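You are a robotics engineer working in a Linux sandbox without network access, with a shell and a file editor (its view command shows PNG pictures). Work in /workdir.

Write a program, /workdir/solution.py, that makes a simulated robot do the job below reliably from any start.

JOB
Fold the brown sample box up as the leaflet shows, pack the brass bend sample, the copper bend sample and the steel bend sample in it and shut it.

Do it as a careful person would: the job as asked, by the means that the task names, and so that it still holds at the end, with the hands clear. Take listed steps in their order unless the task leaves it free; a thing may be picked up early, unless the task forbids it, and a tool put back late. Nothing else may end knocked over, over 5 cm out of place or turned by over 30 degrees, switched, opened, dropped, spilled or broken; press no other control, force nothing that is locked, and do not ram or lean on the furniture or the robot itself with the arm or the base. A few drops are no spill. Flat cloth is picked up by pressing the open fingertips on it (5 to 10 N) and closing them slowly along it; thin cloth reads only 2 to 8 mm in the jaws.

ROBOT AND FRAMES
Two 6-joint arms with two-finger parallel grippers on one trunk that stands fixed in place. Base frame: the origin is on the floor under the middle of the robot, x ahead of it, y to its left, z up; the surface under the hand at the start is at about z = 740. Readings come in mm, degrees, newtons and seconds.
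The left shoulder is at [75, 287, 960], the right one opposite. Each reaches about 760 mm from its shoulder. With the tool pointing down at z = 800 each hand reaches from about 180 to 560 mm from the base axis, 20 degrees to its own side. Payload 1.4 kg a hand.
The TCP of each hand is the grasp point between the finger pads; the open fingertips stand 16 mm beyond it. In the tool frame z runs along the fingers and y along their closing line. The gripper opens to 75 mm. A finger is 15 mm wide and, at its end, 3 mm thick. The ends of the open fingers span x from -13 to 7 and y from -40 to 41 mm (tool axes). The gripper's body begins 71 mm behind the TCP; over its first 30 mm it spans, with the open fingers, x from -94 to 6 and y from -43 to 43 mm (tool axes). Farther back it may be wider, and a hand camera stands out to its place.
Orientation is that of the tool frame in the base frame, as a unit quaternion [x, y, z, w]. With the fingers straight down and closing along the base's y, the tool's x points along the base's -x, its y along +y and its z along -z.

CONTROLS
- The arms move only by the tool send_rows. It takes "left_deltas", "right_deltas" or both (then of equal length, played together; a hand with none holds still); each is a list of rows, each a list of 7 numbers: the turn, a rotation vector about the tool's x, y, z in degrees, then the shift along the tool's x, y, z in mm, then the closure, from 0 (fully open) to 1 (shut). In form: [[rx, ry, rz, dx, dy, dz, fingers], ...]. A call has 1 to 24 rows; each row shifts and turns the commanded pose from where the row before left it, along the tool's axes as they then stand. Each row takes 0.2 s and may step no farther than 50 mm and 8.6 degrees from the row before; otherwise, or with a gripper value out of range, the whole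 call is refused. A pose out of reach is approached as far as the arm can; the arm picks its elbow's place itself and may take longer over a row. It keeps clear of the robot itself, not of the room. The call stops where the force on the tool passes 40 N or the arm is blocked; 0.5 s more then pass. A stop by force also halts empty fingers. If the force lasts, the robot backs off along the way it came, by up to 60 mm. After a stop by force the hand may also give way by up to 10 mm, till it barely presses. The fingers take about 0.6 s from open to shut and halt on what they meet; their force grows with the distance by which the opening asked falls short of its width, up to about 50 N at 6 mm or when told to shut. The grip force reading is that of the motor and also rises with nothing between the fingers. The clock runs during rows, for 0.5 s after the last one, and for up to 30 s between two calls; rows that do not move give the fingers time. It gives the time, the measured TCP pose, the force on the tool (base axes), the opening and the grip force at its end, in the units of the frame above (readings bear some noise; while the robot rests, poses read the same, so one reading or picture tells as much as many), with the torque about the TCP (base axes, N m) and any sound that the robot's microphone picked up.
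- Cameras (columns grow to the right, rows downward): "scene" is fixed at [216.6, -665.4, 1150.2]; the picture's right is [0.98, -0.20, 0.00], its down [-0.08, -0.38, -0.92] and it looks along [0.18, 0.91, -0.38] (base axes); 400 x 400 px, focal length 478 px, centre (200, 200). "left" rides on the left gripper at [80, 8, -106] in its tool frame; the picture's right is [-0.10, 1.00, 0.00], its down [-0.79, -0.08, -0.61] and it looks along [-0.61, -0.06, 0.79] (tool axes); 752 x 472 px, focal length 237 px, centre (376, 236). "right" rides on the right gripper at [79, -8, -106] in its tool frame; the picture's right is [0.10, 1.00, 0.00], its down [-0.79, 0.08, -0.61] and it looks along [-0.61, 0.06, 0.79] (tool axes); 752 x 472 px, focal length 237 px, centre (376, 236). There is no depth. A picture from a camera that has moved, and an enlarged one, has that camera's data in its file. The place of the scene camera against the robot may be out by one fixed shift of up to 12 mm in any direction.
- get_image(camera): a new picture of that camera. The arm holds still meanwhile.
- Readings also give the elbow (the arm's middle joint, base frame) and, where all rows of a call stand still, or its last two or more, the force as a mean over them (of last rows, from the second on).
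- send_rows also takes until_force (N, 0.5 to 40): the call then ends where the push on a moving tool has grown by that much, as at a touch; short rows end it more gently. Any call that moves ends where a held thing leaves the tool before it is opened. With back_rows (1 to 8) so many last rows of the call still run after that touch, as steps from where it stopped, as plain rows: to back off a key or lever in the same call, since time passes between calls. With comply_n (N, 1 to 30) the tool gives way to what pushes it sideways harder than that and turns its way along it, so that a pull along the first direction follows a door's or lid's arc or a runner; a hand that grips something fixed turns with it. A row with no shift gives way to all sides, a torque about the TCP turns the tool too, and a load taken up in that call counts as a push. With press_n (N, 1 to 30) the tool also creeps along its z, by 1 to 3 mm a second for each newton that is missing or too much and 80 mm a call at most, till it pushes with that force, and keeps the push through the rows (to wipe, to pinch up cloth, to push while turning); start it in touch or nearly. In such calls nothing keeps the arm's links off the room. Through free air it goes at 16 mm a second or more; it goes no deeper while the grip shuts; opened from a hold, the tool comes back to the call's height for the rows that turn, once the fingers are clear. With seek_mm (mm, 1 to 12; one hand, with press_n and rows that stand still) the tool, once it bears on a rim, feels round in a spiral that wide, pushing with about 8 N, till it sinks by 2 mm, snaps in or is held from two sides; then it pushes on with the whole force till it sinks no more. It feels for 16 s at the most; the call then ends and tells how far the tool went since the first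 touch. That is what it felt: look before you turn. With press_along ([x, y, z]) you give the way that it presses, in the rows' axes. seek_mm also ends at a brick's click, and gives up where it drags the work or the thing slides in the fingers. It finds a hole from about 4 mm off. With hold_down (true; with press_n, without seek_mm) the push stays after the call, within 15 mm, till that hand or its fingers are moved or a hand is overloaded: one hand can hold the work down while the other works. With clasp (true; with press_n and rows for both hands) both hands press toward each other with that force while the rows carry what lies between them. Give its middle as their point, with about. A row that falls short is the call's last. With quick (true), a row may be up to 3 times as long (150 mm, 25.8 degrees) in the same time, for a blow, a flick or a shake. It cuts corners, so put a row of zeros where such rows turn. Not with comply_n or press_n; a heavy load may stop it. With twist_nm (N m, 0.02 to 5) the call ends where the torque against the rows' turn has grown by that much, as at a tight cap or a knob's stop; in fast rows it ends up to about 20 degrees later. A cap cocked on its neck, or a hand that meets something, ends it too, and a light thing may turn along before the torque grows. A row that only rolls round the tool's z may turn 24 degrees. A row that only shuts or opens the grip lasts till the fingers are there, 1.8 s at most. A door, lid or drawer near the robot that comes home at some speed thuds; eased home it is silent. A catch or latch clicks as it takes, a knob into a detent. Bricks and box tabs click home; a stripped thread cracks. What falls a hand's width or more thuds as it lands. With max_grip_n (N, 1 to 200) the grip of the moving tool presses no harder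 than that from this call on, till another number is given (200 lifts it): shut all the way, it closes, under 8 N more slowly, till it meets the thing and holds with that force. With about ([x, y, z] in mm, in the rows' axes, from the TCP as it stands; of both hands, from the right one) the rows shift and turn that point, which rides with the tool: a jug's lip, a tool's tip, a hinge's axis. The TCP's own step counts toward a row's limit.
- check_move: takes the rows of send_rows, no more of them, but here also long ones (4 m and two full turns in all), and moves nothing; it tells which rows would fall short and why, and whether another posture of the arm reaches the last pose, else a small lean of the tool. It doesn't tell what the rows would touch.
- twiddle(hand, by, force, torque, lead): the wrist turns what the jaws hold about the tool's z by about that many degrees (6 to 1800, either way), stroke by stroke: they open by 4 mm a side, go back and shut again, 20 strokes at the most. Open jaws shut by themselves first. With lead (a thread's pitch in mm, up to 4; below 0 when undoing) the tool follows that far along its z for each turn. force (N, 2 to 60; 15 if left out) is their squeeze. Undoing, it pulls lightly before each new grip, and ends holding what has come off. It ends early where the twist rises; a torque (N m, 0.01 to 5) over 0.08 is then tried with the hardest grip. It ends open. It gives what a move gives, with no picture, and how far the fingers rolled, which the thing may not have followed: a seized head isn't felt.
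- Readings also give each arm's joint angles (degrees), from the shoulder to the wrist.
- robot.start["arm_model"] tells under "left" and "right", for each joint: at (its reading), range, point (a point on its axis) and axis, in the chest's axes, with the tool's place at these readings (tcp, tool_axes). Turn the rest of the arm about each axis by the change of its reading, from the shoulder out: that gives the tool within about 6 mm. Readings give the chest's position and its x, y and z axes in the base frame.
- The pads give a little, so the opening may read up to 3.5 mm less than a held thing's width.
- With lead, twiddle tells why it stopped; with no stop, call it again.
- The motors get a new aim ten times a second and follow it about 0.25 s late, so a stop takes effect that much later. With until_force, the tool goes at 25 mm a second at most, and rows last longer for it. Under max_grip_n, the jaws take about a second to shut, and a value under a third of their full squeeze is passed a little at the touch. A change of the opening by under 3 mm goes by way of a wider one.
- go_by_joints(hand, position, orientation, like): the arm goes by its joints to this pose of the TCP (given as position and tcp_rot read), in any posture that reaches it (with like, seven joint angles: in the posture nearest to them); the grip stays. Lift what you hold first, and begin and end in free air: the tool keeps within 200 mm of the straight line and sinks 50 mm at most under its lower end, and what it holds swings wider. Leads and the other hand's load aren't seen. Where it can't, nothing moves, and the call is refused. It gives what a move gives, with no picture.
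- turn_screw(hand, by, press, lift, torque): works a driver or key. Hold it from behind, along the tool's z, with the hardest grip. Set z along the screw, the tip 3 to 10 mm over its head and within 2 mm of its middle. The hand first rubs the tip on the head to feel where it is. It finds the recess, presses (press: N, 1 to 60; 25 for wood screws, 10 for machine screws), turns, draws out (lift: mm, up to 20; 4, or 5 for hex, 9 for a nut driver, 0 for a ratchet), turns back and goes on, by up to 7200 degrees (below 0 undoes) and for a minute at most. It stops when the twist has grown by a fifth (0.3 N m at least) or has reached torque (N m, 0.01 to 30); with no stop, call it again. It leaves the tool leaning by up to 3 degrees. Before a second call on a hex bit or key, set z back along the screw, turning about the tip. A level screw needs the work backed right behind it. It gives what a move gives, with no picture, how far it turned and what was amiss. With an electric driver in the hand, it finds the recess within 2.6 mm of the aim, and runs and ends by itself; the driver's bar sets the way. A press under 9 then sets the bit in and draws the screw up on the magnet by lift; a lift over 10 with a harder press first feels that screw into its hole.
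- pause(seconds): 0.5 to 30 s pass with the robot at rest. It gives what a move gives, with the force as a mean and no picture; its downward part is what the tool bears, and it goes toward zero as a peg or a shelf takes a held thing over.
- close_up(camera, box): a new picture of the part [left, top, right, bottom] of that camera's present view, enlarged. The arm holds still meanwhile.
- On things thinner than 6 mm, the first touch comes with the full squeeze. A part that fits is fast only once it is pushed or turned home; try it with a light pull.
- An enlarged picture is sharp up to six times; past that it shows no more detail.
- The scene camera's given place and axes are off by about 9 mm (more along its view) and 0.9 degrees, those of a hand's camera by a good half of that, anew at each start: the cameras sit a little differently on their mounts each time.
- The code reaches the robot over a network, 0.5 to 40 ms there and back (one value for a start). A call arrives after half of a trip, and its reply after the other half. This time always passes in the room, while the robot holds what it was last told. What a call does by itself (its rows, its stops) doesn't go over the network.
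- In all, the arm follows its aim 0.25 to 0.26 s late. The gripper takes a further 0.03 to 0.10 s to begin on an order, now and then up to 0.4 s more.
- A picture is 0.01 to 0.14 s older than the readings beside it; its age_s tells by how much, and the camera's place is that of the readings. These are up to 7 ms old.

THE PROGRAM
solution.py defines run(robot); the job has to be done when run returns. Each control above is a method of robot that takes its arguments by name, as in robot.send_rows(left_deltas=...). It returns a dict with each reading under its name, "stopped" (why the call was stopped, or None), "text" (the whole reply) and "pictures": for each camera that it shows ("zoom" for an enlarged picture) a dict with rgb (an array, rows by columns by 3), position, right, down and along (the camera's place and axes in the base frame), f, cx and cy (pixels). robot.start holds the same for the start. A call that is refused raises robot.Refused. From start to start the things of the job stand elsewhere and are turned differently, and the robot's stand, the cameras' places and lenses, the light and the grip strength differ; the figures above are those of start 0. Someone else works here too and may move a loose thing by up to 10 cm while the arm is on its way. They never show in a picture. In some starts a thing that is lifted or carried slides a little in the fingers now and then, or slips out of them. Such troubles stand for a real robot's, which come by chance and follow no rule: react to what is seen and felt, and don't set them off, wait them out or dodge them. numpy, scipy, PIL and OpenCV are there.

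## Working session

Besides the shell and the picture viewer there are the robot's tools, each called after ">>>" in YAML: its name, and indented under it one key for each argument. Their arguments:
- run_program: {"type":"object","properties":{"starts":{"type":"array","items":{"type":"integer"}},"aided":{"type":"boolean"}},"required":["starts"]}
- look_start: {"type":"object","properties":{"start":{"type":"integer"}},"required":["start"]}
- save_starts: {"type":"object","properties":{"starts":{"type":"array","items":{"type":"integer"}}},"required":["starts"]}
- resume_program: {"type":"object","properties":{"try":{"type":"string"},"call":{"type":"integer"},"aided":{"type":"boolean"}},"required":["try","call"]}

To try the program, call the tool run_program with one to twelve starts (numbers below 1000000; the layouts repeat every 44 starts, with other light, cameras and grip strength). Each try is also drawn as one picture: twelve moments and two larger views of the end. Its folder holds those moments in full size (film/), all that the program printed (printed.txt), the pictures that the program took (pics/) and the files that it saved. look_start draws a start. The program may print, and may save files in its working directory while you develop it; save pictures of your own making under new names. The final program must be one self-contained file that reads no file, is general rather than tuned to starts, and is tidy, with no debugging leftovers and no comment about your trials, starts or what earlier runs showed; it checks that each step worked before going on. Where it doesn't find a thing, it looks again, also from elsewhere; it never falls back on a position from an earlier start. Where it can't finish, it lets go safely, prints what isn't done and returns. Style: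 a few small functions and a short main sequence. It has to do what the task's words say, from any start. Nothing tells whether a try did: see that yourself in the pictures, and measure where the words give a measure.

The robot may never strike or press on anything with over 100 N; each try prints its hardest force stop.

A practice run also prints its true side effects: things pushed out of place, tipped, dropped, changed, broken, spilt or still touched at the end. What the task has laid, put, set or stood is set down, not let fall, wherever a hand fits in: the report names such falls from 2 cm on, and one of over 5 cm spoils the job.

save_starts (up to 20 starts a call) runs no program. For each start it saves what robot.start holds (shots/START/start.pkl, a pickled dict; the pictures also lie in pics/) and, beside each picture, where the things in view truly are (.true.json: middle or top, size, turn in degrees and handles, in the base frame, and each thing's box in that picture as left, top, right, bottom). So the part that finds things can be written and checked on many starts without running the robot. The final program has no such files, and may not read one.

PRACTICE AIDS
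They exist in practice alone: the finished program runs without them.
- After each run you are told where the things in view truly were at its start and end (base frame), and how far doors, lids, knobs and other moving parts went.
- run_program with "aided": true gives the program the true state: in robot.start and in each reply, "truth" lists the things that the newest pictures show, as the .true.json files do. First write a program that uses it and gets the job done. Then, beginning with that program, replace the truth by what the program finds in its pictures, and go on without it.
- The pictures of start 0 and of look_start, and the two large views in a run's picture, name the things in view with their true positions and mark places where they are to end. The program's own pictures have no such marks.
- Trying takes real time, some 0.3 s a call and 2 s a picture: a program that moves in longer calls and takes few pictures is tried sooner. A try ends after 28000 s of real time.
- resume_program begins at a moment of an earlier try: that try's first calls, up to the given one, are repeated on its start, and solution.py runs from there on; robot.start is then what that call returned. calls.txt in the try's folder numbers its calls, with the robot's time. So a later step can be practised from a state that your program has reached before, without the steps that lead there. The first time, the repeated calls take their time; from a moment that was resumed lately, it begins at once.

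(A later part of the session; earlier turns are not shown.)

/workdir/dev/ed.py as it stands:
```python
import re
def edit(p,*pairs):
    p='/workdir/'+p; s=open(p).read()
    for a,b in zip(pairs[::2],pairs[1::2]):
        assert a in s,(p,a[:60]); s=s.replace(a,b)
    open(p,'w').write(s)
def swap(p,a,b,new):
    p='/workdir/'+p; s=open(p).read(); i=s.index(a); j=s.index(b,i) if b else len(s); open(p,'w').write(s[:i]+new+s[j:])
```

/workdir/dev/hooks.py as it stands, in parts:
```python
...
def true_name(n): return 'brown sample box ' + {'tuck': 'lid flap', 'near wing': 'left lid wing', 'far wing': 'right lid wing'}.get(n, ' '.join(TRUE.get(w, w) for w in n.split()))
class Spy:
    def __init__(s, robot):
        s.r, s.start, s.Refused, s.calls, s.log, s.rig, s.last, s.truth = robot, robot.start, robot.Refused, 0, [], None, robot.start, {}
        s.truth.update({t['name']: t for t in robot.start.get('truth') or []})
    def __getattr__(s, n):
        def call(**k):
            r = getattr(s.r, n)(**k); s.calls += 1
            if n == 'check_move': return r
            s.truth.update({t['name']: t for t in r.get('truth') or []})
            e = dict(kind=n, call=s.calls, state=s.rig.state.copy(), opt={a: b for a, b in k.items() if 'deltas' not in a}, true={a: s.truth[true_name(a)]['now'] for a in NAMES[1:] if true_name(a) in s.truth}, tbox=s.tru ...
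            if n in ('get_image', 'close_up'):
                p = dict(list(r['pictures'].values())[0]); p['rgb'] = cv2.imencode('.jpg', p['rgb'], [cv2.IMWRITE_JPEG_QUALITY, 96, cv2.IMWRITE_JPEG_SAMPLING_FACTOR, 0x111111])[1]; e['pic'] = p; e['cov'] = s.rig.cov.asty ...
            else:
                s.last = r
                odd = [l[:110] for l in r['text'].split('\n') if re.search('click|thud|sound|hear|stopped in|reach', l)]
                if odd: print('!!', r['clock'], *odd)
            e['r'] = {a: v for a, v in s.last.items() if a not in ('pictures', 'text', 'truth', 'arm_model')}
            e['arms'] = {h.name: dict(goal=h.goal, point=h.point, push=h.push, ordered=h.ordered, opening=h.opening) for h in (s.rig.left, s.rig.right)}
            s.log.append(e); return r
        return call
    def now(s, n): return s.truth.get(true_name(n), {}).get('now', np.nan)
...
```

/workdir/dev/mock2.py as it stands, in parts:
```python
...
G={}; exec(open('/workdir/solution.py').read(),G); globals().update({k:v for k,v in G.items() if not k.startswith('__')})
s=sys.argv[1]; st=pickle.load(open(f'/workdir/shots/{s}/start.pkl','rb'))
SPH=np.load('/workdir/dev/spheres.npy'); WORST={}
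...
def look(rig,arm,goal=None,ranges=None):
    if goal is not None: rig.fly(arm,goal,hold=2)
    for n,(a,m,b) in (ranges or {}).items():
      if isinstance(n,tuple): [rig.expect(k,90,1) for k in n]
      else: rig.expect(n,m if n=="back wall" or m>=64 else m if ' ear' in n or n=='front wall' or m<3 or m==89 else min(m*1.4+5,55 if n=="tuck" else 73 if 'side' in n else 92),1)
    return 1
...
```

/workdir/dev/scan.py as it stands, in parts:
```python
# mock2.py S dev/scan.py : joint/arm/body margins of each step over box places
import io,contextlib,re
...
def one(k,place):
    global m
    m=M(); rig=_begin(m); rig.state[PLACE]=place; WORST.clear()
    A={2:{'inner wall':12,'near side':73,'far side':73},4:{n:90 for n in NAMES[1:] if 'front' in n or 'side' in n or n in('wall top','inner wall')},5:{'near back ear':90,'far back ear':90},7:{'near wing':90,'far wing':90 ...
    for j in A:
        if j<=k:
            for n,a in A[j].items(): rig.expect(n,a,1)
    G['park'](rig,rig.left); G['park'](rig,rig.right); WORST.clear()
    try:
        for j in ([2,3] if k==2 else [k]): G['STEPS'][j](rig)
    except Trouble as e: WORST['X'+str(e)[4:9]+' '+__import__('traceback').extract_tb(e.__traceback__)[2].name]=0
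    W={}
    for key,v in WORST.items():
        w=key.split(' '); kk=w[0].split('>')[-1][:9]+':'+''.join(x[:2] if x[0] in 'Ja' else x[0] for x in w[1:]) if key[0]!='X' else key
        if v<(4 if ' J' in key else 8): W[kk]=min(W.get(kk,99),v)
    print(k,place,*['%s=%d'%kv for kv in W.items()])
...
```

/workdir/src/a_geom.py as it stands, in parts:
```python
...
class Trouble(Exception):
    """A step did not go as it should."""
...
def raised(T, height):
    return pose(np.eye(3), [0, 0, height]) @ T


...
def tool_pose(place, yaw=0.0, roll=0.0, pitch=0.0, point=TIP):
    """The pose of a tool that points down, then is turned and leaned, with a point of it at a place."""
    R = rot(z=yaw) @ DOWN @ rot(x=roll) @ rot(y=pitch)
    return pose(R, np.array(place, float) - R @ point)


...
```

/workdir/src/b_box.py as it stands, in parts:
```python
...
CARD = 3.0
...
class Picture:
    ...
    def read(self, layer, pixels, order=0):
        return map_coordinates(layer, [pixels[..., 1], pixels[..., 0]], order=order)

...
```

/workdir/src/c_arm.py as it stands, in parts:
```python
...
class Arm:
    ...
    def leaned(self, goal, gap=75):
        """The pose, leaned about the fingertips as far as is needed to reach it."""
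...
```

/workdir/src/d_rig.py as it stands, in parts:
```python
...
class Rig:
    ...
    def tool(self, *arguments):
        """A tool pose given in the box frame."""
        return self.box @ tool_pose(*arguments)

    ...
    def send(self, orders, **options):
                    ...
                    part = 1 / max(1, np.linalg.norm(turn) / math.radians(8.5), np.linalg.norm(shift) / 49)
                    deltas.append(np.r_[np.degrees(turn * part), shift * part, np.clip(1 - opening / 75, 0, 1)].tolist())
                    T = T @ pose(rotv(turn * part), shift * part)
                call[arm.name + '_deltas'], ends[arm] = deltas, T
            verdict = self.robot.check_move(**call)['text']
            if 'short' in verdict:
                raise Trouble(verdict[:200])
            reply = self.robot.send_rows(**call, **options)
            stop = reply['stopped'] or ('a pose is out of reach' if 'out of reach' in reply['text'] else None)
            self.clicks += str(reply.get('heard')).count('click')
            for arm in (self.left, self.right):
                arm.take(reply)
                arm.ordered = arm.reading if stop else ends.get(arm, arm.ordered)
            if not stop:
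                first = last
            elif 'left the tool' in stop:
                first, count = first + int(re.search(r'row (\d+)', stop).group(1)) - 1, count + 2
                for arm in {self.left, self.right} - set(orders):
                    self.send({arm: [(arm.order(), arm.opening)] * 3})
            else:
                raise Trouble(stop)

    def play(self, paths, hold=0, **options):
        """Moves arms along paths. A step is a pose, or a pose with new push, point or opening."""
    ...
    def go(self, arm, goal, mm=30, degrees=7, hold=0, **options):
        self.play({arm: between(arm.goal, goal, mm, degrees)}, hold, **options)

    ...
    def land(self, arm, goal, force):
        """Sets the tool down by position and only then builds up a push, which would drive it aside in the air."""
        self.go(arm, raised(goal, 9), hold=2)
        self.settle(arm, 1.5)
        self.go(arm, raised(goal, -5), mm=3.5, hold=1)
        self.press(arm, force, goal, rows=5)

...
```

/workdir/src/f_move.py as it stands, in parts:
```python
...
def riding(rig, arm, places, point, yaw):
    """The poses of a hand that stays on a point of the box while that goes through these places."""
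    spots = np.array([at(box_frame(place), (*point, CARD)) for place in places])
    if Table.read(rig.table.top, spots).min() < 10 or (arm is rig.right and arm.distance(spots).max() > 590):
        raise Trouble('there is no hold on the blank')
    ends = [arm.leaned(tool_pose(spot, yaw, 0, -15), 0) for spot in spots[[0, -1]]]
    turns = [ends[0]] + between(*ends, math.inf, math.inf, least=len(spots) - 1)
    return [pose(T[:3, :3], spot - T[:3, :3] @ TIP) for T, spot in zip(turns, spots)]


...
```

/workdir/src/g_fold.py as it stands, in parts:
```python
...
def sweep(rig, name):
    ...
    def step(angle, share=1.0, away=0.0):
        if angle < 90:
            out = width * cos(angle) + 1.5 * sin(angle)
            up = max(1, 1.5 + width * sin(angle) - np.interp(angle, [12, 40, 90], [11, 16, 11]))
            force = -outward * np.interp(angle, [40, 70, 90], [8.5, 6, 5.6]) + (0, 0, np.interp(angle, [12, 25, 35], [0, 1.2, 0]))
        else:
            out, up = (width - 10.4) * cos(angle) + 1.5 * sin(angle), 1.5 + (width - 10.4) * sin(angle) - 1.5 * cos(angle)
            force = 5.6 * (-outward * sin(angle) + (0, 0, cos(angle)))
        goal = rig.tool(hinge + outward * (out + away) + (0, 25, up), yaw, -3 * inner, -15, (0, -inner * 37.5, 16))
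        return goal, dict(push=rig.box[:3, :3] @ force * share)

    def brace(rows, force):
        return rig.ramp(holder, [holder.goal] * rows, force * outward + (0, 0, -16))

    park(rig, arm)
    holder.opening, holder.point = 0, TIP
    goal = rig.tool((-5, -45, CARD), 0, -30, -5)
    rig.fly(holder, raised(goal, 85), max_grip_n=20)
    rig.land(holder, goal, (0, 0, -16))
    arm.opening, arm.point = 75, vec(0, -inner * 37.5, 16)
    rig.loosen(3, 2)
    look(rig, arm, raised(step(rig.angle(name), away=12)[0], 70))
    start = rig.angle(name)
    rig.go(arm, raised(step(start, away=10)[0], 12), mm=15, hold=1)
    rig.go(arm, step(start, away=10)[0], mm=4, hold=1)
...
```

>>> run_program:
  starts: [13]
  aided: true

```text
start 13: the program ran to its end; ended at 25 s after 22 calls; force stops 0; side effects: none; picture: runs/074_start13/film.png
truly, at the start (base frame, mm): brown sample box middle [410.0, 108.0, 742.0], turned -9.0 degrees; brass bend sample middle [328.0, -221.0, 749.0], turned 119.0 degrees; brown sample box inside top [411.0, 110.0, 743.0], turned -9.0 degrees; copper bend sample middle [410.0, -242.0, 749.0], turned 131.0 degrees; steel bend sample middle [470.0, -155.0, 749.0], turned -16.0 degrees; brown sample box left front ear middle [289.0, 16.0, 742.0], turned to 0.0 degrees (shut 90.0, open 0.0); brown sample box left side middle [307.0, 125.0, 742.0], turned to -0.0 degrees (shut 90.0, open 0.0); brown sample box front wall middle [393.0, 0.0, 742.0], turned to 0.0 degrees (shut 90.0, open 0.0); brown sample box wall top middle [388.0, -29.0, 742.0], turned to 0.0 degrees (shut 90.0, open 0.0); brown sample box inner wall middle [383.0, -57.0, 742.0], turned to 0.0 degrees (shut 90.0, open 0.0); brown sample box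 left back ear middle [325.0, 233.0, 742.0], turned to -0.0 degrees (shut 90.0, open 0.0); brown sample box back wall middle [428.0, 216.0, 742.0], turned to -0.1 degrees (shut 90.0, open 0.0); brown sample box right front ear middle [496.0, -17.0, 742.0], turned to 0.0 degrees (shut 90.0, open 0.0); brown sample box right side middle [514.0, 91.0, 742.0], turned to -0.0 degrees (shut 90.0, open 0.0); brown sample box left lid wing middle [353.0, 338.0, 741.0], turned to 0.0 degrees (shut 90.0, open 0.0); brown sample box right back ear middle [531.0, 199.0, 742.0], turned to -0.0 degrees (shut 90.0, open 0.0)
truly, at the end (base frame, mm): brown sample box middle [410.0, 108.0, 742.0], turned -9.0 degrees; brass bend sample middle [328.0, -221.0, 749.0], turned 119.0 degrees; brown sample box inside top [411.0, 110.0, 743.0], turned -9.0 degrees; copper bend sample middle [410.0, -242.0, 749.0], turned 131.0 degrees; steel bend sample middle [470.0, -155.0, 749.0], turned -16.0 degrees; brown sample box right lid wing middle [539.0, 308.0, 742.0], turned to 0.2 degrees (shut 90.0, open 0.0); brown sample box lid middle [445.0, 320.0, 741.0], turned to 0.1 degrees (shut 90.0, open 0.0); brown sample box back wall middle [428.0, 216.0, 742.0], turned to -0.1 degrees (shut 90.0, open 0.0); brown sample box right back ear middle [531.0, 199.0, 742.0], turned to 0.0 degrees (shut 90.0, open 0.0); brown sample box lid flap middle [461.0, 418.0, 742.0], turned to 0.1 degrees (shut 90.0, open 0.0); brown sample box left lid wing middle [353.0, 338.0, 742.0], turned to 0.0 degrees (shut 90.0, open 0.0); brown sample box left back ear middle [325.0, 233.0, 742.0], turned to 0.0 degrees (shut 90.0, open 0.0); brown sample box right side middle [514.0, 91.0, 742.0], turned to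 0.0 degrees (shut 90.0, open 0.0); leaflet middle [670.0, 133.0, 873.0], turned -94.0 degrees; brown sample box left side middle [307.0, 125.0, 742.0], turned to 0.0 degrees (shut 90.0, open 0.0); brown sample box inner wall middle [383.0, -57.0, 742.0], turned to -0.0 degrees (shut 90.0, open 0.0)
truly, parts that move: brown sample box left front ear turns from 90 (shut) to 0 (open) degrees: 0 at the start, 0 to 0 on the way, 0 at the end; brown sample box left side turns from 90 (shut) to 0 (open) degrees: -0 at the start, -0 to -0 on the way, 0 at the end; brown sample box front wall turns from 90 (shut) to 0 (open) degrees: 0 at the start, 0 to 0 on the way, 0 at the end; brown sample box wall top turns from 90 (shut) to 0 (open) degrees: 0 at the start, 0 to 0 on the way, 0 at the end; brown sample box inner wall turns from 90 (shut) to 0 (open) degrees: 0 at the start, 0 to 0 on the way, -0 at the end; brown sample box left back ear turns from 90 (shut) to 0 (open) degrees: -0 at the start, -0 to -0 on the way, 0 at the end; brown sample box back wall turns from 90 (shut) to 0 (open) degrees: -0.1 at the start, -0.1 to 0.1 on the way, -0.1 at the end; brown sample box right front ear turns from 90 (shut) to 0 (open) degrees: 0 at the start, 0 to 0 on the way, 0 at the end
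```

```bash
cd /workdir; cat runs/074*/out.txt | cut -c1-200 | grep -v "^right"
```

```text
10 pressed l -2,1,-0 F2,1,-22 g0/38 
clock: 10.7
left_position: [415.2, 98.4, 761.1]
left_tcp_rot: [0.643, 0.75, -0.101, 0.119]
left_ft_force: [-1.3, 0.3, 5.4]
left_wrist_torque: [0.06, 0.01, -0.02]
left_finger_gap: 0.0
left_gripper_force: 38.4
left_joint angles: [28.6, 40.1, 0.0, 102.0, 26.7, 75.9, -51.2]
left_elbow: [227.0, 209.1, 1161.9]
chest position: [-0.2, 0.1, 959.9]
chest axes: [[1.0, 0.0, 0.0001], [0.0, 1.0, 0.0], [-0.0001, 0.0, 1.0]]
11 reset l -0,1,4 F1,-0,-5 g0/38 
miss [-2.   0.8 -2.9] [ 0.   0.4  0.1  0.1  0.  -0. ]
21 pressed l 38,204,0 F0,-0,-22 g0/38 
clock: 21.9
left_position: [496.2, 293.6, 761.0]
left_tcp_rot: [0.639, 0.754, -0.088, 0.122]
left_ft_force: [-0.4, 0.4, 6.1]
left_wrist_torque: [0.01, 0.0, 0.03]
left_finger_gap: 0.0
left_gripper_force: 37.3
left_joint angles: [0.0, 46.7, 0.0, 89.3, 39.8, 73.2, -80.0]
left_elbow: [272.0, 300.0, 1141.2]
chest position: [-0.2, 0.0, 959.9]
chest axes: [[1.0, 0.0, 0.0001], [0.0, 1.0, 0.0001], [-0.0001, -0.0001, 1.0]]
22 reset l 39,204,5 F0,-0,-6 g0/37 
miss [-2.2 -1.  -3. ] [ 0.1  0.4 -0.   0.3  0.   0. ]
```

```bash
cd /workdir; cat > /tmp/e.py <<'E'
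exec(open('dev/ed.py').read())
edit('src/d_rig.py',
"""            stop = reply['stopped'] or ('a pose is out of reach' if 'out of reach' in reply['text'] else None)
""", """            stop = reply['stopped'] or ('a pose is out of reach' if 'out of reach' in reply['text'] else None)
""",
"""            else:
                raise Trouble(stop)
""", """            else:
                for arm in orders if 'out of reach' in reply['text'] else ():
                    self.stay(arm.name, reply)
                raise Trouble(stop)

    def stay(self, hand, reply):
        \"\"\"Orders the pose that a hand is in; after a call that fell short, its last order is unknown.\"\"\"
        with contextlib.suppress(self.robot.Refused):
            self.robot.go_by_joints(hand=hand, position=reply[hand + '_position'], orientation=reply[hand + '_tcp_rot'],
                                    like=reply[hand + '_joint angles'])
""",
"        self.go(arm, raised(goal, 9), hold=2)\n", "        self.go(arm, raised(goal, 9), mm=20, hold=2)\n")
edit('src/f_move.py', "ends = [arm.leaned(tool_pose(spot, yaw, 0, -15), 0) for spot in spots[[0, -1]]]",
"ends = [arm.leaned(tool_pose(spot + (0, 0, 35), yaw, 0, -15), 0) for spot in spots[[0, -1]]]")
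edit('src/g_fold.py', "goal = rig.tool((-5, -45, CARD), 0, -30, -5)", "goal = rig.tool((-5, -51, CARD), 0, -30, -5)", "(0, 25, up)", "(0, 27, up)")
edit('dev/hooks.py', "            if n == 'check_move': return r\n", "            if n == 'check_move': return r\n            assert r.get('clock', 0) < CAP, 'time'\n", "class Spy:", "CAP = 1800\nclass Spy:")
E
python3 /tmp/e.py; sh dev/mk2 y2; sh dev/sc "[(1,[(400,150,0),(385,140,-8),(410,190,10)]),(2,[(400,150,0),(383,125,-7),(410,160,8),(383,160,8),(410,125,-7)])]"
```

```text
Traceback (most recent call last):
  File "<string>", line 16, in one
  File "<string>", line 1387, in fold_front_ears
Trouble: the far front ear does not stay in

During handling of the above exception, another exception occurred:

Traceback (most recent call last):
  File "/workdir/dev/mock2.py", line 74, in <module>
    if len(sys.argv)>2: exec(open(sys.argv[2]).read())
                        ~~~~^^^^^^^^^^^^^^^^^^^^^^^^^^
  File "<string>", line 24, in <module>
  File "<string>", line 17, in one
IndexError: list index out of range
```

```bash
cd /workdir; python3 - <<'E'
exec(open('dev/ed.py').read())
edit('dev/mock2.py', "      if isinstance(n,tuple):", "      if 'front ear' in n: pass\n      elif isinstance(n,tuple):", "s=sys.argv[1];", "print=G['_print']; s=sys.argv[1];")
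edit('dev/scan.py', "extract_tb(e.__traceback__)[2].name", "extract_tb(e.__traceback__)[:3][-1].name")
E
sh dev/sc "[(1,[(400,150,0),(385,140,-8),(410,190,10)]),(2,[(400,150,0),(383,125,-7),(410,160,8),(383,160,8),(410,125,-7)])]"
```

```text
1 (400, 150, 0)
1 (385, 140, -8)
1 (410, 190, 10)
2 (400, 150, 0)
2 (383, 125, -7)
2 (410, 160, 8)
2 (383, 160, 8)
2 (410, 125, -7)
```

>>> run_program:
  starts: [0,2,15,18,1,4,11,16,3,5,6,8]
  aided: true

```text
start 0: the program ran to its end; ended at 1128 s after 1361 calls; force stops 0; side effects: none; picture: runs/075_start0/film.png
truly, at the start (base frame, mm): brown sample box middle [385.0, 96.0, 742.0], turned 28.0 degrees; brass bend sample middle [384.0, -112.0, 751.0], turned -7.0 degrees; brown sample box inside top [384.0, 97.0, 743.0], turned 28.0 degrees; copper bend sample middle [543.0, -40.0, 752.0], turned -115.0 degrees; steel bend sample middle [458.0, -156.0, 749.0], turned 141.0 degrees; brown sample box left side middle [292.0, 47.0, 742.0], turned to -0.0 degrees (shut 90.0, open 0.0); brown sample box left back ear middle [242.0, 144.0, 741.0], turned to 0.0 degrees (shut 90.0, open 0.0); brown sample box left front ear middle [343.0, -50.0, 742.0], turned to -0.0 degrees (shut 90.0, open 0.0); brown sample box back wall middle [334.0, 193.0, 741.0], turned to -0.0 degrees (shut 90.0, open 0.0); brown sample box left lid wing middle [200.0, 245.0, 741.0], turned to 0.0 degrees (shut 90.0, open 0.0); brown sample box inner wall middle [462.0, -53.0, 741.0], turned to 0.0 degrees (shut 90.0, open 0.0); brown sample box wall top middle [449.0, -27.0, 741.0], turned to -0.0 degrees (shut 90.0, open 0.0); brown sample box front wall middle [436.0, -2.0, 742.0], turned to -0.0 degrees (shut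 90.0, open 0.0); brown sample box lid middle [286.0, 285.0, 741.0], turned to 0.0 degrees (shut 90.0, open 0.0); brown sample box right side middle [478.0, 144.0, 742.0], turned to 0.0 degrees (shut 90.0, open 0.0); brown sample box right back ear middle [427.0, 241.0, 741.0], turned to 0.0 degrees (shut 90.0, open 0.0)
truly, at the end (base frame, mm): brown sample box middle [391.0, 40.0, 741.0], turned 1.0 degrees; brown sample box inside top [391.0, 42.0, 743.0], turned 1.0 degrees; brown sample box wall top middle [392.0, -41.0, 793.0], turned to 78.7 degrees (shut 90.0, open 0.0); brown sample box front wall middle [392.0, -44.0, 767.0], turned to 89.6 degrees (shut 90.0, open 0.0); brown sample box inner wall middle [391.0, -37.0, 769.0], turned to 100.4 degrees (shut 90.0, open 0.0); brown sample box lid middle [391.0, 46.0, 790.0], turned to 92.0 degrees (shut 90.0, open 0.0); brown sample box left lid wing middle [318.0, 42.0, 770.0], turned to 94.3 degrees (shut 90.0, open 0.0); brown sample box left side middle [311.0, 39.0, 767.0], turned to 89.4 degrees (shut 90.0, open 0.0); brown sample box right side middle [470.0, 41.0, 767.0], turned to 89.4 degrees (shut 90.0, open 0.0); brown sample box back wall middle [390.0, 125.0, 767.0], turned to 89.7 degrees (shut 90.0, open 0.0); brown sample box left back ear middle [339.0, 121.0, 767.0], turned to 89.6 degrees (shut 90.0, open 0.0); leaflet middle [717.0, 172.0, 873.0], turned -88.0 degrees
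truly, parts that move: brown sample box left side turns from 90 (shut) to 0 (open) degrees: -0 at the start, -0 to 138.5 on the way, 89.4 at the end; brown sample box left back ear turns from 90 (shut) to 0 (open) degrees: 0 at the start, -7.1 to 172 on the way, 89.6 at the end; brown sample box left front ear turns from 90 (shut) to 0 (open) degrees: -0 at the start, -7.1 to 162 on the way, 89.6 at the end; brown sample box back wall turns from 90 (shut) to 0 (open) degrees: -0 at the start, -0.2 to 90.5 on the way, 89.7 at the end; brown sample box left lid wing turns from 90 (shut) to 0 (open) degrees: 0 at the start, 0 to 172 on the way, 94.3 at the end; brown sample box inner wall turns from 90 (shut) to 0 (open) degrees: 0 at the start, -0.5 to 110.7 on the way, 100.4 at the end; brown sample box wall top turns from 90 (shut) to 0 (open) degrees: -0 at the start, -0.1 to 97.1 on the way, 78.7 at the end; brown sample box front wall turns from 90 (shut) to 0 (open) degrees: -0 at the start, -0.2 to 90.5 on the way, 89.6 at the end

start 2: the program ran to its end; ended at 659 s after 755 calls; force stops 0; side effects: none; picture: runs/075_start2/film.png
truly, at the start (base frame, mm): brown sample box middle [380.0, -23.0, 741.0], turned 35.0 degrees; brass bend sample middle [658.0, -166.0, 749.0], turned -63.0 degrees; brown sample box inside top [379.0, -21.0, 743.0], turned 35.0 degrees; copper bend sample middle [608.0, -285.0, 749.0], turned 27.0 degrees; steel bend sample middle [381.0, -221.0, 751.0], turned -172.0 degrees; brown sample box left back ear middle [232.0, 7.0, 741.0], turned to 0.0 degrees (shut 90.0, open 0.0); brown sample box back wall middle [317.0, 67.0, 741.0], turned to -0.0 degrees (shut 90.0, open 0.0); brown sample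 box left front ear middle [358.0, -173.0, 741.0], turned to -0.0 degrees (shut 90.0, open 0.0); brown sample box left side middle [294.0, -83.0, 741.0], turned to -0.0 degrees (shut 90.0, open 0.0); brown sample box left lid wing middle [178.0, 101.0, 741.0], turned to -0.0 degrees (shut 90.0, open 0.0); brown sample box lid middle [257.0, 153.0, 741.0], turned to -0.0 degrees (shut 90.0, open 0.0); brown sample box inner wall middle [476.0, -159.0, 741.0], turned to -0.0 degrees (shut 90.0, open 0.0); brown sample box right back ear middle [403.0, 127.0, 741.0], turned to 0.0 degrees (shut 90.0, open 0.0); brown sample box wall top middle [460.0, -136.0, 741.0], turned to -0.0 degrees (shut 90.0, open 0.0); brown sample box front wall middle [443.0, -112.0, 741.0], turned to -0.0 degrees (shut 90.0, open 0.0); brown sample box right lid wing middle [332.0, 210.0, 741.0], turned to 0.0 degrees (shut 90.0, open 0.0)
truly, at the end (base frame, mm): brown sample box middle [379.0, 161.0, 741.0], turned 3.0 degrees; brass bend sample middle [658.0, -166.0, 749.0], turned -63.0 degrees; brown sample box inside top [379.0, 162.0, 743.0], turned 3.0 degrees; copper bend sample middle [608.0, -285.0, 749.0], turned 27.0 degrees; steel bend sample middle [387.0, -273.0, 749.0], turned -174.0 degrees; brown sample box inner wall middle [384.0, 68.0, 798.0], turned to 68.0 degrees (shut 90.0, open 0.0); brown sample box right side middle [465.0, 164.0, 766.0], turned to 74.0 degrees (shut 90.0, open 0.0); brown sample box left side middle [294.0, 157.0, 766.0], turned to 74.6 degrees (shut 90.0, open 0.0); brown sample box right front ear middle [441.0, 80.0, 774.0], turned to 84.6 degrees (shut 90.0, open 0.0); brown sample box left front ear middle [325.0, 74.0, 774.0], turned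 to 83.2 degrees (shut 90.0, open 0.0); brown sample box right back ear middle [461.0, 274.0, 766.0], turned to -0.9 degrees (shut 90.0, open 0.0); brown sample box back wall middle [374.0, 270.0, 742.0], turned to 0.2 degrees (shut 90.0, open 0.0); brown sample box wall top middle [385.0, 45.0, 785.0], turned to 37.0 degrees (shut 90.0, open 0.0); brown sample box left back ear middle [289.0, 266.0, 766.0], turned to 1.2 degrees (shut 90.0, open 0.0); brown sample box front wall middle [384.0, 61.0, 762.0], turned to 51.5 degrees (shut 90.0, open 0.0); brown sample box lid middle [370.0, 375.0, 742.0], turned to -0.2 degrees (shut 90.0, open 0.0)
truly, parts that move: brown sample box left back ear turns from 90 (shut) to 0 (open) degrees: 0 at the start, -4.5 to 1.6 on the way, 1.2 at the end; brown sample box back wall turns from 90 (shut) to 0 (open) degrees: -0 at the start, -0 to 2.3 on the way, 0.2 at the end; brown sample box left front ear turns from 90 (shut) to 0 (open) degrees: -0 at the start, -4.6 to 161.8 on the way, 83.2 at the end; brown sample box left side turns from 90 (shut) to 0 (open) degrees: -0 at the start, -0 to 137.3 on the way, 74.6 at the end; brown sample box left lid wing turns from 90 (shut) to 0 (open) degrees: -0 at the start, -0 to 0.2 on the way, 0.2 at the end; brown sample box lid turns from 90 (shut) to 0 (open) degrees: -0 at the start, -0.3 to -0 on the way, -0.2 at the end; brown sample box inner wall turns from 90 (shut) to 0 (open) degrees: -0 at the start, -0 to 122.1 on the way, 68 at the end; brown sample box right back ear turns from 90 (shut) to 0 (open) degrees: 0 at the start, -6.8 to 0.2 on the way, -0.9 at the end

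start 15: the program ran to its end; ended at 764 s after 877 calls; force stops 0; side effects: none; picture: runs/075_start15/film.png
truly, at the start (base frame, mm): brown sample box middle [447.0, 9.0, 742.0], turned -4.0 degrees; brass bend sample middle [391.0, -248.0, 749.0], turned 61.0 degrees; brown sample box inside top [447.0, 11.0, 743.0], turned -4.0 degrees; copper bend sample middle [396.0, -131.0, 752.0], turned -81.0 degrees; steel bend sample middle [257.0, -196.0, 749.0], turned 49.0 degrees; brown sample box left back ear middle [351.0, 126.0, 741.0], turned to 0.0 degrees (shut 90.0, open 0.0); brown sample box left side middle [342.0, 17.0, 741.0], turned to 0.0 degrees (shut 90.0, open 0.0); brown sample box back wall middle [455.0, 119.0, 741.0], turned to -0.0 degrees (shut 90.0, open 0.0); brown sample box inner wall middle [434.0, -157.0, 741.0], turned to 0.0 degrees (shut 90.0, open 0.0); brown sample box left front ear middle [334.0, -92.0, 742.0], turned to 0.0 degrees (shut 90.0, open 0.0); brown sample box wall top middle [436.0, -129.0, 741.0], turned to 0.0 degrees (shut 90.0, open 0.0); brown sample box left lid wing middle [369.0, 233.0, 741.0], turned to 0.0 degrees (shut 90.0, open 0.0); brown sample box front wall middle [438.0, -100.0, 741.0], turned to -0.0 degrees (shut 90.0, open 0.0); brown sample box lid middle [463.0, 223.0, 741.0], turned to 0.0 degrees (shut 90.0, open 0.0); brown sample box right back ear middle [559.0, 110.0, 742.0], turned to 0.0 degrees (shut 90.0, open 0.0); brown sample box right side middle [551.0, 1.0, 742.0], turned to -0.0 degrees (shut 90.0, open 0.0)
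truly, at the end (base frame, mm): brown sample box middle [406.0, 159.0, 741.0], turned 0.0 degrees; brass bend sample middle [357.0, -267.0, 749.0], turned 7.0 degrees; brown sample box inside top [406.0, 161.0, 743.0], turned 0.0 degrees; copper bend sample middle [541.0, -242.0, 749.0], turned -173.0 degrees; steel bend sample middle [257.0, -196.0, 749.0], turned 49.0 degrees; brown sample box right side middle [491.0, 159.0, 766.0], turned to 74.9 degrees (shut 90.0, open 0.0); brown sample box inner wall middle [406.0, 66.0, 798.0], turned to 72.1 degrees (shut 90.0, open 0.0); brown sample box left side middle [320.0, 159.0, 766.0], turned to 75.1 degrees (shut 90.0, open 0.0); brown sample box right front ear middle [463.0, 75.0, 774.0], turned to 83.2 degrees (shut 90.0, open 0.0); brown sample box left front ear middle [348.0, 75.0, 774.0], turned to 82.8 degrees (shut 90.0, open 0.0); brown sample box back wall middle [406.0, 269.0, 742.0], turned to 0.2 degrees (shut 90.0, open 0.0); brown sample box wall top middle [406.0, 43.0, 785.0], turned to 33.1 degrees (shut 90.0, open 0.0); brown sample box right back ear middle [492.0, 268.0, 766.0], turned to -0.8 degrees (shut 90.0, open 0.0); brown sample box front wall middle [406.0, 59.0, 762.0], turned to 51.9 degrees (shut 90.0, open 0.0); brown sample box left back ear middle [321.0, 268.0, 766.0], turned to 0.9 degrees (shut 90.0, open 0.0); brown sample box lid middle [406.0, 373.0, 742.0], turned to -0.2 degrees (shut 90.0, open 0.0)
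truly, parts that move: brown sample box left back ear turns from 90 (shut) to 0 (open) degrees: 0 at the start, -6.9 to 1.1 on the way, 0.9 at the end; brown sample box left side turns from 90 (shut) to 0 (open) degrees: 0 at the start, 0 to 138.4 on the way, 75.1 at the end; brown sample box back wall turns from 90 (shut) to 0 (open) degrees: -0 at the start, -0.1 to 2.3 on the way, 0.2 at the end; brown sample box inner wall turns from 90 (shut) to 0 (open) degrees: 0 at the start, 0 to 130 on the way, 72.1 at the end; brown sample box left front ear turns from 90 (shut) to 0 (open) degrees: 0 at the start, -7 to 163.3 on the way, 82.8 at the end; brown sample box wall top turns from 90 (shut) to 0 (open) degrees: 0 at the start, -15 to 70.3 on the way, 33.1 at the end; brown sample box left lid wing turns from 90 (shut) to 0 (open) degrees: 0 at the start, 0 to 0.5 on the way, 0.3 at the end; brown sample box front wall turns from 90 (shut) to 0 (open) degrees: -0 at the start, -0.1 to 91.4 on the way, 51.9 at the end

start 18: the program ran to its end; ended at 626 s after 719 calls; force stops 0; side effects: sample box right side is still touched; sample box right front ear is still touched; picture: runs/075_start18/film.png
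truly, at the start (base frame, mm): brown sample box middle [521.0, 148.0, 741.0], turned 11.0 degrees; brass bend sample middle [419.0, -74.0, 749.0], turned 178.0 degrees; brown sample box inside top [521.0, 150.0, 743.0], turned 11.0 degrees; copper bend sample middle [507.0, -75.0, 751.0], turned 147.0 degrees; steel bend sample middle [727.0, -99.0, 749.0], turned 60.0 degrees; brown sample box left back ear middle [398.0, 235.0, 741.0], turned to 0.0 degrees (shut 90.0, open 0.0); brown sample box left side middle [419.0, 128.0, 741.0], turned to 0.0 degrees (shut 90.0, open 0.0); brown sample box left lid wing middle [387.0, 344.0, 741.0], turned to 0.0 degrees (shut 90.0, open 0.0); brown sample box back wall middle [500.0, 256.0, 741.0], turned to 0.0 degrees (shut 90.0, open 0.0); brown sample box left front ear middle [440.0, 20.0, 741.0], turned to -0.0 degrees (shut 90.0, open 0.0); brown sample box lid middle [480.0, 359.0, 741.0], turned to 0.0 degrees (shut 90.0, open 0.0); brown sample box front wall middle [543.0, 41.0, 742.0], turned to 0.0 degrees (shut 90.0, open 0.0); brown sample box wall top middle [548.0, 12.0, 742.0], turned to -0.0 degrees (shut 90.0, open 0.0); brown sample box right back ear middle [603.0, 276.0, 741.0], turned to 0.0 degrees (shut 90.0, open 0.0); brown sample box right side middle [624.0, 169.0, 742.0], turned to -0.0 degrees (shut 90.0, open 0.0); brown sample box inner wall middle [554.0, -15.0, 741.0], turned to -0.0 degrees (shut 90.0, open 0.0)
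truly, at the end (base frame, mm): brown sample box middle [209.0, 54.0, 102.0], turned -165.0 degrees; brass bend sample middle [504.0, -173.0, 749.0], turned -164.0 degrees; brown sample box inside top [208.0, 55.0, 101.0], turned -165.0 degrees; copper bend sample middle [591.0, -174.0, 749.0], turned -166.0 degrees; steel bend sample middle [727.0, -99.0, 749.0], turned 60.0 degrees
truly, parts that move: brown sample box left back ear turns from 90 (shut) to 0 (open) degrees: 0 at the start, -6.7 to 0.1 on the way, -0.4 at the end; brown sample box left side turns from 90 (shut) to 0 (open) degrees: 0 at the start, 0 to 138.5 on the way, 71 at the end; brown sample box left lid wing turns from 90 (shut) to 0 (open) degrees: 0 at the start, 0 to 0 on the way, 0 at the end; brown sample box back wall turns from 90 (shut) to 0 (open) degrees: 0 at the start, -0.1 to 0.2 on the way, -0 at the end; brown sample box left front ear turns from 90 (shut) to 0 (open) degrees: -0 at the start, -6.7 to -0 on the way, -0.7 at the end; brown sample box lid turns from 90 (shut) to 0 (open) degrees: 0 at the start, -0.2 to 0.1 on the way, 0 at the end; brown sample box front wall turns from 90 (shut) to 0 (open) degrees: 0 at the start, -0.1 to 0.3 on the way, -0 at the end; brown sample box wall top turns from 90 (shut) to 0 (open) degrees: -0 at the start, -0 to 16.2 on the way, 1.8 at the end

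start 1: the program ran to its end; ended at 751 s after 829 calls; force stops 0; side effects: none; picture: runs/075_start1/film.png
truly, at the start (base frame, mm): brown sample box middle [368.0, 141.0, 742.0], turned -18.0 degrees; brass bend sample middle [394.0, -108.0, 749.0], turned 69.0 degrees; brown sample box inside top [368.0, 142.0, 743.0], turned -18.0 degrees; copper bend sample middle [444.0, -214.0, 749.0], turned 174.0 degrees; steel bend sample middle [549.0, -111.0, 749.0], turned 128.0 degrees; brown sample box left side middle [268.0, 173.0, 742.0], turned to -0.0 degrees (shut 90.0, open 0.0); brown sample box front wall middle [334.0, 36.0, 742.0], turned to 0.0 degrees (shut 90.0, open 0.0); brown sample box left front ear middle [234.0, 68.0, 742.0], turned to 0.0 degrees (shut 90.0, open 0.0); brown sample box wall top middle [325.0, 9.0, 742.0], turned to 0.0 degrees (shut 90.0, open 0.0); brown sample box inner wall middle [316.0, -18.0, 742.0], turned to 0.0 degrees (shut 90.0, open 0.0); brown sample box back wall middle [401.0, 245.0, 742.0], turned to -0.1 degrees (shut 90.0, open 0.0); brown sample box right side middle [467.0, 109.0, 742.0], turned to -0.0 degrees (shut 90.0, open 0.0); brown sample box left back ear middle [302.0, 277.0, 742.0], turned to -0.0 degrees (shut 90.0, open 0.0); brown sample box right front ear middle [433.0, 4.0, 742.0], turned to 0.0 degrees (shut 90.0, open 0.0); brown sample box right back ear middle [500.0, 213.0, 742.0], turned to -0.0 degrees (shut 90.0, open 0.0); brown sample box lid middle [433.0, 345.0, 741.0], turned to 0.1 degrees (shut 90.0, open 0.0)
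truly, at the end (base frame, mm): brown sample box middle [398.0, 155.0, 741.0], turned -2.0 degrees; brass bend sample middle [362.0, -214.0, 749.0], turned 17.0 degrees; brown sample box inside top [398.0, 156.0, 743.0], turned -2.0 degrees; copper bend sample middle [444.0, -214.0, 749.0], turned 174.0 degrees; steel bend sample middle [549.0, -111.0, 749.0], turned 128.0 degrees; brown sample box right side middle [484.0, 151.0, 766.0], turned to 74.0 degrees (shut 90.0, open 0.0); brown sample box inner wall middle [394.0, 62.0, 798.0], turned to 69.9 degrees (shut 90.0, open 0.0); brown sample box left side middle [311.0, 158.0, 766.0], turned to 72.8 degrees (shut 90.0, open 0.0); brown sample box right front ear middle [452.0, 68.0, 774.0], turned to 84.1 degrees (shut 90.0, open 0.0); brown sample box back wall middle [402.0, 264.0, 742.0], turned to 0.2 degrees (shut 90.0, open 0.0); brown sample box left front ear middle [335.0, 74.0, 774.0], turned to 85.7 degrees (shut 90.0, open 0.0); brown sample box right back ear middle [489.0, 260.0, 766.0], turned to -0.8 degrees (shut 90.0, open 0.0); brown sample box wall top middle [393.0, 39.0, 785.0], turned to 34.9 degrees (shut 90.0, open 0.0); brown sample box front wall middle [393.0, 55.0, 762.0], turned to 51.9 degrees (shut 90.0, open 0.0); brown sample box left back ear middle [316.0, 267.0, 766.0], turned to 0.4 degrees (shut 90.0, open 0.0); brown sample box lid middle [407.0, 369.0, 742.0], turned to -0.3 degrees (shut 90.0, open 0.0)
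truly, parts that move: brown sample box left side turns from 90 (shut) to 0 (open) degrees: -0 at the start, -0 to 139 on the way, 72.8 at the end; brown sample box front wall turns from 90 (shut) to 0 (open) degrees: 0 at the start, -0.2 to 91.5 on the way, 51.9 at the end; brown sample box left front ear turns from 90 (shut) to 0 (open) degrees: 0 at the start, -8.1 to 165.8 on the way, 85.7 at the end; brown sample box wall top turns from 90 (shut) to 0 (open) degrees: 0 at the start, 0 to 64.7 on the way, 34.9 at the end; brown sample box inner wall turns from 90 (shut) to 0 (open) degrees: 0 at the start, -0.1 to 123.4 on the way, 69.9 at the end; brown sample box back wall turns from 90 (shut) to 0 (open) degrees: -0.1 at the start, -0.1 to 2.5 on the way, 0.2 at the end; brown sample box right side turns from 90 (shut) to 0 (open) degrees: -0 at the start, -0 to 138 on the way, 74 at the end; brown sample box left back ear turns from 90 (shut) to 0 (open) degrees: -0 at the start, -8.1 to 0.5 on the way, 0.4 at the end

start 4: the program ran to its end; ended at 740 s after 815 calls; force stops 0; side effects: none; picture: runs/075_start4/film.png
truly, at the start (base frame, mm): brown sample box middle [285.0, 48.0, 742.0], turned -21.0 degrees; brass bend sample middle [369.0, -170.0, 749.0], turned 164.0 degrees; brown sample box inside top [285.0, 49.0, 743.0], turned -21.0 degrees; copper bend sample middle [345.0, -264.0, 749.0], turned 140.0 degrees; steel bend sample middle [470.0, -199.0, 749.0], turned -103.0 degrees; brown sample box front wall middle [246.0, -55.0, 742.0], turned to 0.0 degrees (shut 90.0, open 0.0); brown sample box left side middle [187.0, 85.0, 742.0], turned to -0.0 degrees (shut 90.0, open 0.0); brown sample box right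 side middle [383.0, 10.0, 742.0], turned to -0.0 degrees (shut 90.0, open 0.0); brown sample box wall top middle [235.0, -82.0, 742.0], turned to 0.0 degrees (shut 90.0, open 0.0); brown sample box left front ear middle [148.0, -18.0, 742.0], turned to 0.0 degrees (shut 90.0, open 0.0); brown sample box back wall middle [324.0, 150.0, 742.0], turned to -0.1 degrees (shut 90.0, open 0.0); brown sample box right front ear middle [343.0, -92.0, 742.0], turned to 0.0 degrees (shut 90.0, open 0.0); brown sample box inner wall middle [225.0, -108.0, 742.0], turned to 0.0 degrees (shut 90.0, open 0.0); brown sample box left back ear middle [226.0, 187.0, 742.0], turned to -0.0 degrees (shut 90.0, open 0.0); brown sample box right back ear middle [422.0, 112.0, 742.0], turned to -0.0 degrees (shut 90.0, open 0.0); brown sample box lid middle [362.0, 248.0, 741.0], turned to 0.1 degrees (shut 90.0, open 0.0)
truly, at the end (base frame, mm): brown sample box middle [394.0, 169.0, 741.0], turned 3.0 degrees; brass bend sample middle [519.0, -111.0, 749.0], turned -158.0 degrees; brown sample box inside top [394.0, 170.0, 743.0], turned 3.0 degrees; copper bend sample middle [345.0, -264.0, 749.0], turned 140.0 degrees; steel bend sample middle [470.0, -199.0, 749.0], turned -103.0 degrees; brown sample box inner wall middle [398.0, 75.0, 798.0], turned to 77.1 degrees (shut 90.0, open 0.0); brown sample box right side middle [480.0, 173.0, 766.0], turned to 74.2 degrees (shut 90.0, open 0.0); brown sample box left side middle [308.0, 165.0, 766.0], turned to 74.4 degrees (shut 90.0, open 0.0); brown sample box right front ear middle [456.0, 87.0, 774.0], turned to 82.9 degrees (shut 90.0, open 0.0); brown sample box left front ear middle [340.0, 82.0, 774.0], turned to 82.6 degrees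 (shut 90.0, open 0.0); brown sample box wall top middle [399.0, 53.0, 785.0], turned to 27.8 degrees (shut 90.0, open 0.0); brown sample box front wall middle [398.0, 69.0, 762.0], turned to 51.9 degrees (shut 90.0, open 0.0); brown sample box back wall middle [389.0, 278.0, 742.0], turned to 0.2 degrees (shut 90.0, open 0.0); brown sample box right back ear middle [475.0, 282.0, 766.0], turned to -0.9 degrees (shut 90.0, open 0.0); brown sample box left back ear middle [303.0, 274.0, 766.0], turned to -0.1 degrees (shut 90.0, open 0.0); brown sample box lid middle [384.0, 383.0, 742.0], turned to -0.2 degrees (shut 90.0, open 0.0)
truly, parts that move: brown sample box front wall turns from 90 (shut) to 0 (open) degrees: 0 at the start, -0.2 to 91.4 on the way, 51.9 at the end; brown sample box left side turns from 90 (shut) to 0 (open) degrees: -0 at the start, -0 to 139.9 on the way, 74.4 at the end; brown sample box right side turns from 90 (shut) to 0 (open) degrees: -0 at the start, -0 to 136.9 on the way, 74.2 at the end; brown sample box wall top turns from 90 (shut) to 0 (open) degrees: 0 at the start, -4.3 to 79.5 on the way, 27.8 at the end; brown sample box left front ear turns from 90 (shut) to 0 (open) degrees: 0 at the start, -9.8 to 162.4 on the way, 82.6 at the end; brown sample box back wall turns from 90 (shut) to 0 (open) degrees: -0.1 at the start, -0.1 to 2.3 on the way, 0.2 at the end; brown sample box right front ear turns from 90 (shut) to 0 (open) degrees: 0 at the start, -4.3 to 161.2 on the way, 82.9 at the end; brown sample box inner wall turns from 90 (shut) to 0 (open) degrees: 0 at the start, 0 to 140.9 on the way, 77.1 at the end

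start 11: the program ran to its end; ended at 860 s after 999 calls; force stops 0; side effects: none; picture: runs/075_start11/film.png
truly, at the start (base frame, mm): brown sample box middle [323.0, 50.0, 742.0], turned -12.0 degrees; brass bend sample middle [385.0, -201.0, 749.0], turned -130.0 degrees; brown sample box inside top [324.0, 52.0, 743.0], turned -12.0 degrees; copper bend sample middle [308.0, -187.0, 749.0], turned 112.0 degrees; steel bend sample middle [476.0, -133.0, 749.0], turned -39.0 degrees; brown sample box left side middle [221.0, 72.0, 742.0], turned to -0.0 degrees (shut 90.0, open 0.0); brown sample box front wall middle [301.0, -57.0, 742.0], turned to 0.0 degrees (shut 90.0, open 0.0); brown sample box left front ear middle [198.0, -36.0, 742.0], turned to 0.0 degrees (shut 90.0, open 0.0); brown sample box wall top middle [295.0, -85.0, 742.0], turned to 0.0 degrees (shut 90.0, open 0.0); brown sample box back wall middle [346.0, 158.0, 742.0], turned to -0.1 degrees (shut 90.0, open 0.0); brown sample box inner wall middle [289.0, -113.0, 742.0], turned to 0.0 degrees (shut 90.0, open 0.0); brown sample box left back ear middle [244.0, 179.0, 742.0], turned to -0.0 degrees (shut 90.0, open 0.0); brown sample box right side middle [426.0, 29.0, 742.0], turned to -0.0 degrees (shut 90.0, open 0.0); brown sample box right front ear middle [403.0, -79.0, 742.0], turned to 0.0 degrees (shut 90.0, open 0.0); brown sample box right back ear middle [448.0, 136.0, 742.0], turned to -0.0 degrees (shut 90.0, open 0.0); brown sample box lid middle [368.0, 260.0, 741.0], turned to 0.1 degrees (shut 90.0, open 0.0)
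truly, at the end (base frame, mm): brown sample box middle [377.0, 160.0, 741.0], turned 3.0 degrees; brass bend sample middle [421.0, -212.0, 749.0], turned -167.0 degrees; brown sample box inside top [377.0, 162.0, 743.0], turned 3.0 degrees; copper bend sample middle [367.0, -279.0, 749.0], turned -174.0 degrees; steel bend sample middle [507.0, -178.0, 749.0], turned 15.0 degrees; brown sample box right side middle [463.0, 165.0, 766.0], turned to 73.5 degrees (shut 90.0, open 0.0); brown sample box left side middle [288.0, 156.0, 765.0], turned to 67.9 degrees (shut 90.0, open 0.0); brown sample box back wall middle [371.0, 270.0, 742.0], turned to 0.2 degrees (shut 90.0, open 0.0); brown sample box right back ear middle [458.0, 274.0, 766.0], turned to -0.8 degrees (shut 90.0, open 0.0); brown sample box right front ear middle [440.0, 79.0, 774.0], turned to 83.1 degrees (shut 90.0, open 0.0); brown sample box left back ear middle [282.0, 265.0, 765.0], turned to -0.7 degrees (shut 90.0, open 0.0); brown sample box left front ear middle [317.0, 63.0, 775.0], turned to 62.1 degrees (shut 90.0, open 0.0); brown sample box front wall middle [383.0, 52.0, 748.0], turned to 13.5 degrees (shut 90.0, open 0.0); brown sample box inner wall middle [384.0, 25.0, 782.0], turned to 67.3 degrees (shut 90.0, open 0.0); brown sample box wall top middle [384.0, 24.0, 755.0], turned to 17.0 degrees (shut 90.0, open 0.0); brown sample box lid middle [365.0, 374.0, 742.0], turned to -0.3 degrees (shut 90.0, open 0.0)
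truly, parts that move: brown sample box left side turns from 90 (shut) to 0 (open) degrees: -0 at the start, -0 to 139.2 on the way, 67.9 at the end; brown sample box front wall turns from 90 (shut) to 0 (open) degrees: 0 at the start, -0.1 to 91.5 on the way, 13.5 at the end; brown sample box left front ear turns from 90 (shut) to 0 (open) degrees: 0 at the start, -8.4 to 161.8 on the way, 62.1 at the end; brown sample box wall top turns from 90 (shut) to 0 (open) degrees: 0 at the start, -1.7 to 75.4 on the way, 17 at the end; brown sample box back wall turns from 90 (shut) to 0 (open) degrees: -0.1 at the start, -0.1 to 2.3 on the way, 0.2 at the end; brown sample box inner wall turns from 90 (shut) to 0 (open) degrees: 0 at the start, 0 to 123.1 on the way, 67.3 at the end; brown sample box left back ear turns from 90 (shut) to 0 (open) degrees: -0 at the start, -8.4 to 0.2 on the way, -0.7 at the end; brown sample box right side turns from 90 (shut) to 0 (open) degrees: -0 at the start, -0 to 137.6 on the way, 73.5 at the end

start 16: the program ran to its end; ended at 85 s after 76 calls; force stops 0; side effects: none; picture: runs/075_start16/film.png
truly, at the start (base frame, mm): brown sample box middle [503.0, 272.0, 742.0], turned 12.0 degrees; brass bend sample middle [364.0, 7.0, 749.0], turned 12.0 degrees; brown sample box inside top [502.0, 273.0, 743.0], turned 12.0 degrees; copper bend sample middle [494.0, -77.0, 749.0], turned -78.0 degrees; steel bend sample middle [399.0, -71.0, 749.0], turned -86.0 degrees; brown sample box left side middle [401.0, 249.0, 742.0], turned to -0.0 degrees (shut 90.0, open 0.0); brown sample box left back ear middle [377.0, 356.0, 742.0], turned to -0.0 degrees (shut 90.0, open 0.0); brown sample box left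 front ear middle [424.0, 142.0, 742.0], turned to 0.0 degrees (shut 90.0, open 0.0); brown sample box back wall middle [479.0, 379.0, 742.0], turned to -0.1 degrees (shut 90.0, open 0.0); brown sample box front wall middle [526.0, 164.0, 742.0], turned to 0.0 degrees (shut 90.0, open 0.0); brown sample box left lid wing middle [364.0, 464.0, 741.0], turned to 0.0 degrees (shut 90.0, open 0.0); brown sample box wall top middle [533.0, 136.0, 742.0], turned to 0.0 degrees (shut 90.0, open 0.0); brown sample box inner wall middle [539.0, 108.0, 742.0], turned to 0.0 degrees (shut 90.0, open 0.0); brown sample box lid middle [457.0, 481.0, 741.0], turned to 0.1 degrees (shut 90.0, open 0.0); brown sample box right side middle [605.0, 294.0, 742.0], turned to -0.0 degrees (shut 90.0, open 0.0); brown sample box right back ear middle [582.0, 401.0, 742.0], turned to -0.0 degrees (shut 90.0, open 0.0)
truly, at the end (base frame, mm): brown sample box middle [503.0, 272.0, 742.0], turned 12.0 degrees; brass bend sample middle [364.0, 7.0, 749.0], turned 12.0 degrees; brown sample box inside top [502.0, 273.0, 743.0], turned 12.0 degrees; copper bend sample middle [494.0, -77.0, 749.0], turned -78.0 degrees; steel bend sample middle [399.0, -71.0, 749.0], turned -86.0 degrees; brown sample box inner wall middle [539.0, 108.0, 742.0], turned to 0.0 degrees (shut 90.0, open 0.0); brown sample box wall top middle [533.0, 136.0, 742.0], turned to 0.0 degrees (shut 90.0, open 0.0); brown sample box right front ear middle [628.0, 186.0, 742.0], turned to 0.0 degrees (shut 90.0, open 0.0); brown sample box front wall middle [526.0, 164.0, 742.0], turned to 0.0 degrees (shut 90.0, open 0.0); brown sample box left front ear middle [424.0, 142.0, 742.0], turned to 0.0 degrees (shut 90.0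, open 0.0); brown sample box right side middle [605.0, 294.0, 742.0], turned to -0.0 degrees (shut 90.0, open 0.0); leaflet middle [840.0, 274.0, 873.0], turned -82.0 degrees; brown sample box left side middle [401.0, 249.0, 742.0], turned to -0.0 degrees (shut 90.0, open 0.0); brown sample box right back ear middle [582.0, 401.0, 742.0], turned to -0.0 degrees (shut 90.0, open 0.0)
truly, parts that move: brown sample box left side turns from 90 (shut) to 0 (open) degrees: -0 at the start, -0 to -0 on the way, -0 at the end; brown sample box left back ear turns from 90 (shut) to 0 (open) degrees: -0 at the start, -0 to -0 on the way, -0 at the end; brown sample box left front ear turns from 90 (shut) to 0 (open) degrees: 0 at the start, 0 to 0 on the way, 0 at the end; brown sample box back wall turns from 90 (shut) to 0 (open) degrees: -0.1 at the start, -0.1 to -0.1 on the way, -0.1 at the end; brown sample box front wall turns from 90 (shut) to 0 (open) degrees: 0 at the start, 0 to 0 on the way, 0 at the end; brown sample box left lid wing turns from 90 (shut) to 0 (open) degrees: 0 at the start, 0 to 0 on the way, 0 at the end; brown sample box wall top turns from 90 (shut) to 0 (open) degrees: 0 at the start, 0 to 0 on the way, 0 at the end; brown sample box inner wall turns from 90 (shut) to 0 (open) degrees: 0 at the start, 0 to 0 on the way, 0 at the end

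start 3: the program ran to its end; ended at 865 s after 962 calls; force stops 0; side effects: sample box inner is still touched; picture: runs/075_start3/film.png
truly, at the start (base frame, mm): brown sample box middle [336.0, 87.0, 742.0], turned 22.0 degrees; brass bend sample middle [468.0, -285.0, 749.0], turned -171.0 degrees; brown sample box inside top [335.0, 88.0, 743.0], turned 22.0 degrees; copper bend sample middle [278.0, -209.0, 749.0], turned -46.0 degrees; steel bend sample middle [255.0, -308.0, 749.0], turned -121.0 degrees; brown sample box left side middle [239.0, 47.0, 742.0], turned to -0.0 degrees (shut 90.0, open 0.0); brown sample box left front ear middle [281.0, -55.0, 742.0], turned to 0.0 degrees (shut 90.0, open 0.0); brown sample box front wall middle [377.0, -15.0, 742.0], turned to 0.0 degrees (shut 90.0, open 0.0); brown sample box wall top middle [388.0, -42.0, 742.0], turned to 0.0 degrees (shut 90.0, open 0.0); brown sample box inner wall middle [399.0, -68.0, 742.0], turned to 0.0 degrees (shut 90.0, open 0.0); brown sample box left back ear middle [197.0, 148.0, 742.0], turned to -0.0 degrees (shut 90.0, open 0.0); brown sample box back wall middle [294.0, 188.0, 742.0], turned to -0.1 degrees (shut 90.0, open 0.0); brown sample box right side middle [432.0, 127.0, 742.0], turned to -0.0 degrees (shut 90.0, open 0.0); brown sample box right front ear middle [474.0, 25.0, 742.0], turned to 0.0 degrees (shut 90.0, open 0.0); brown sample box right back ear middle [390.0, 228.0, 742.0], turned to -0.0 degrees (shut 90.0, open 0.0); brown sample box left lid wing middle [165.0, 252.0, 741.0], turned to 0.0 degrees (shut 90.0, open 0.0)
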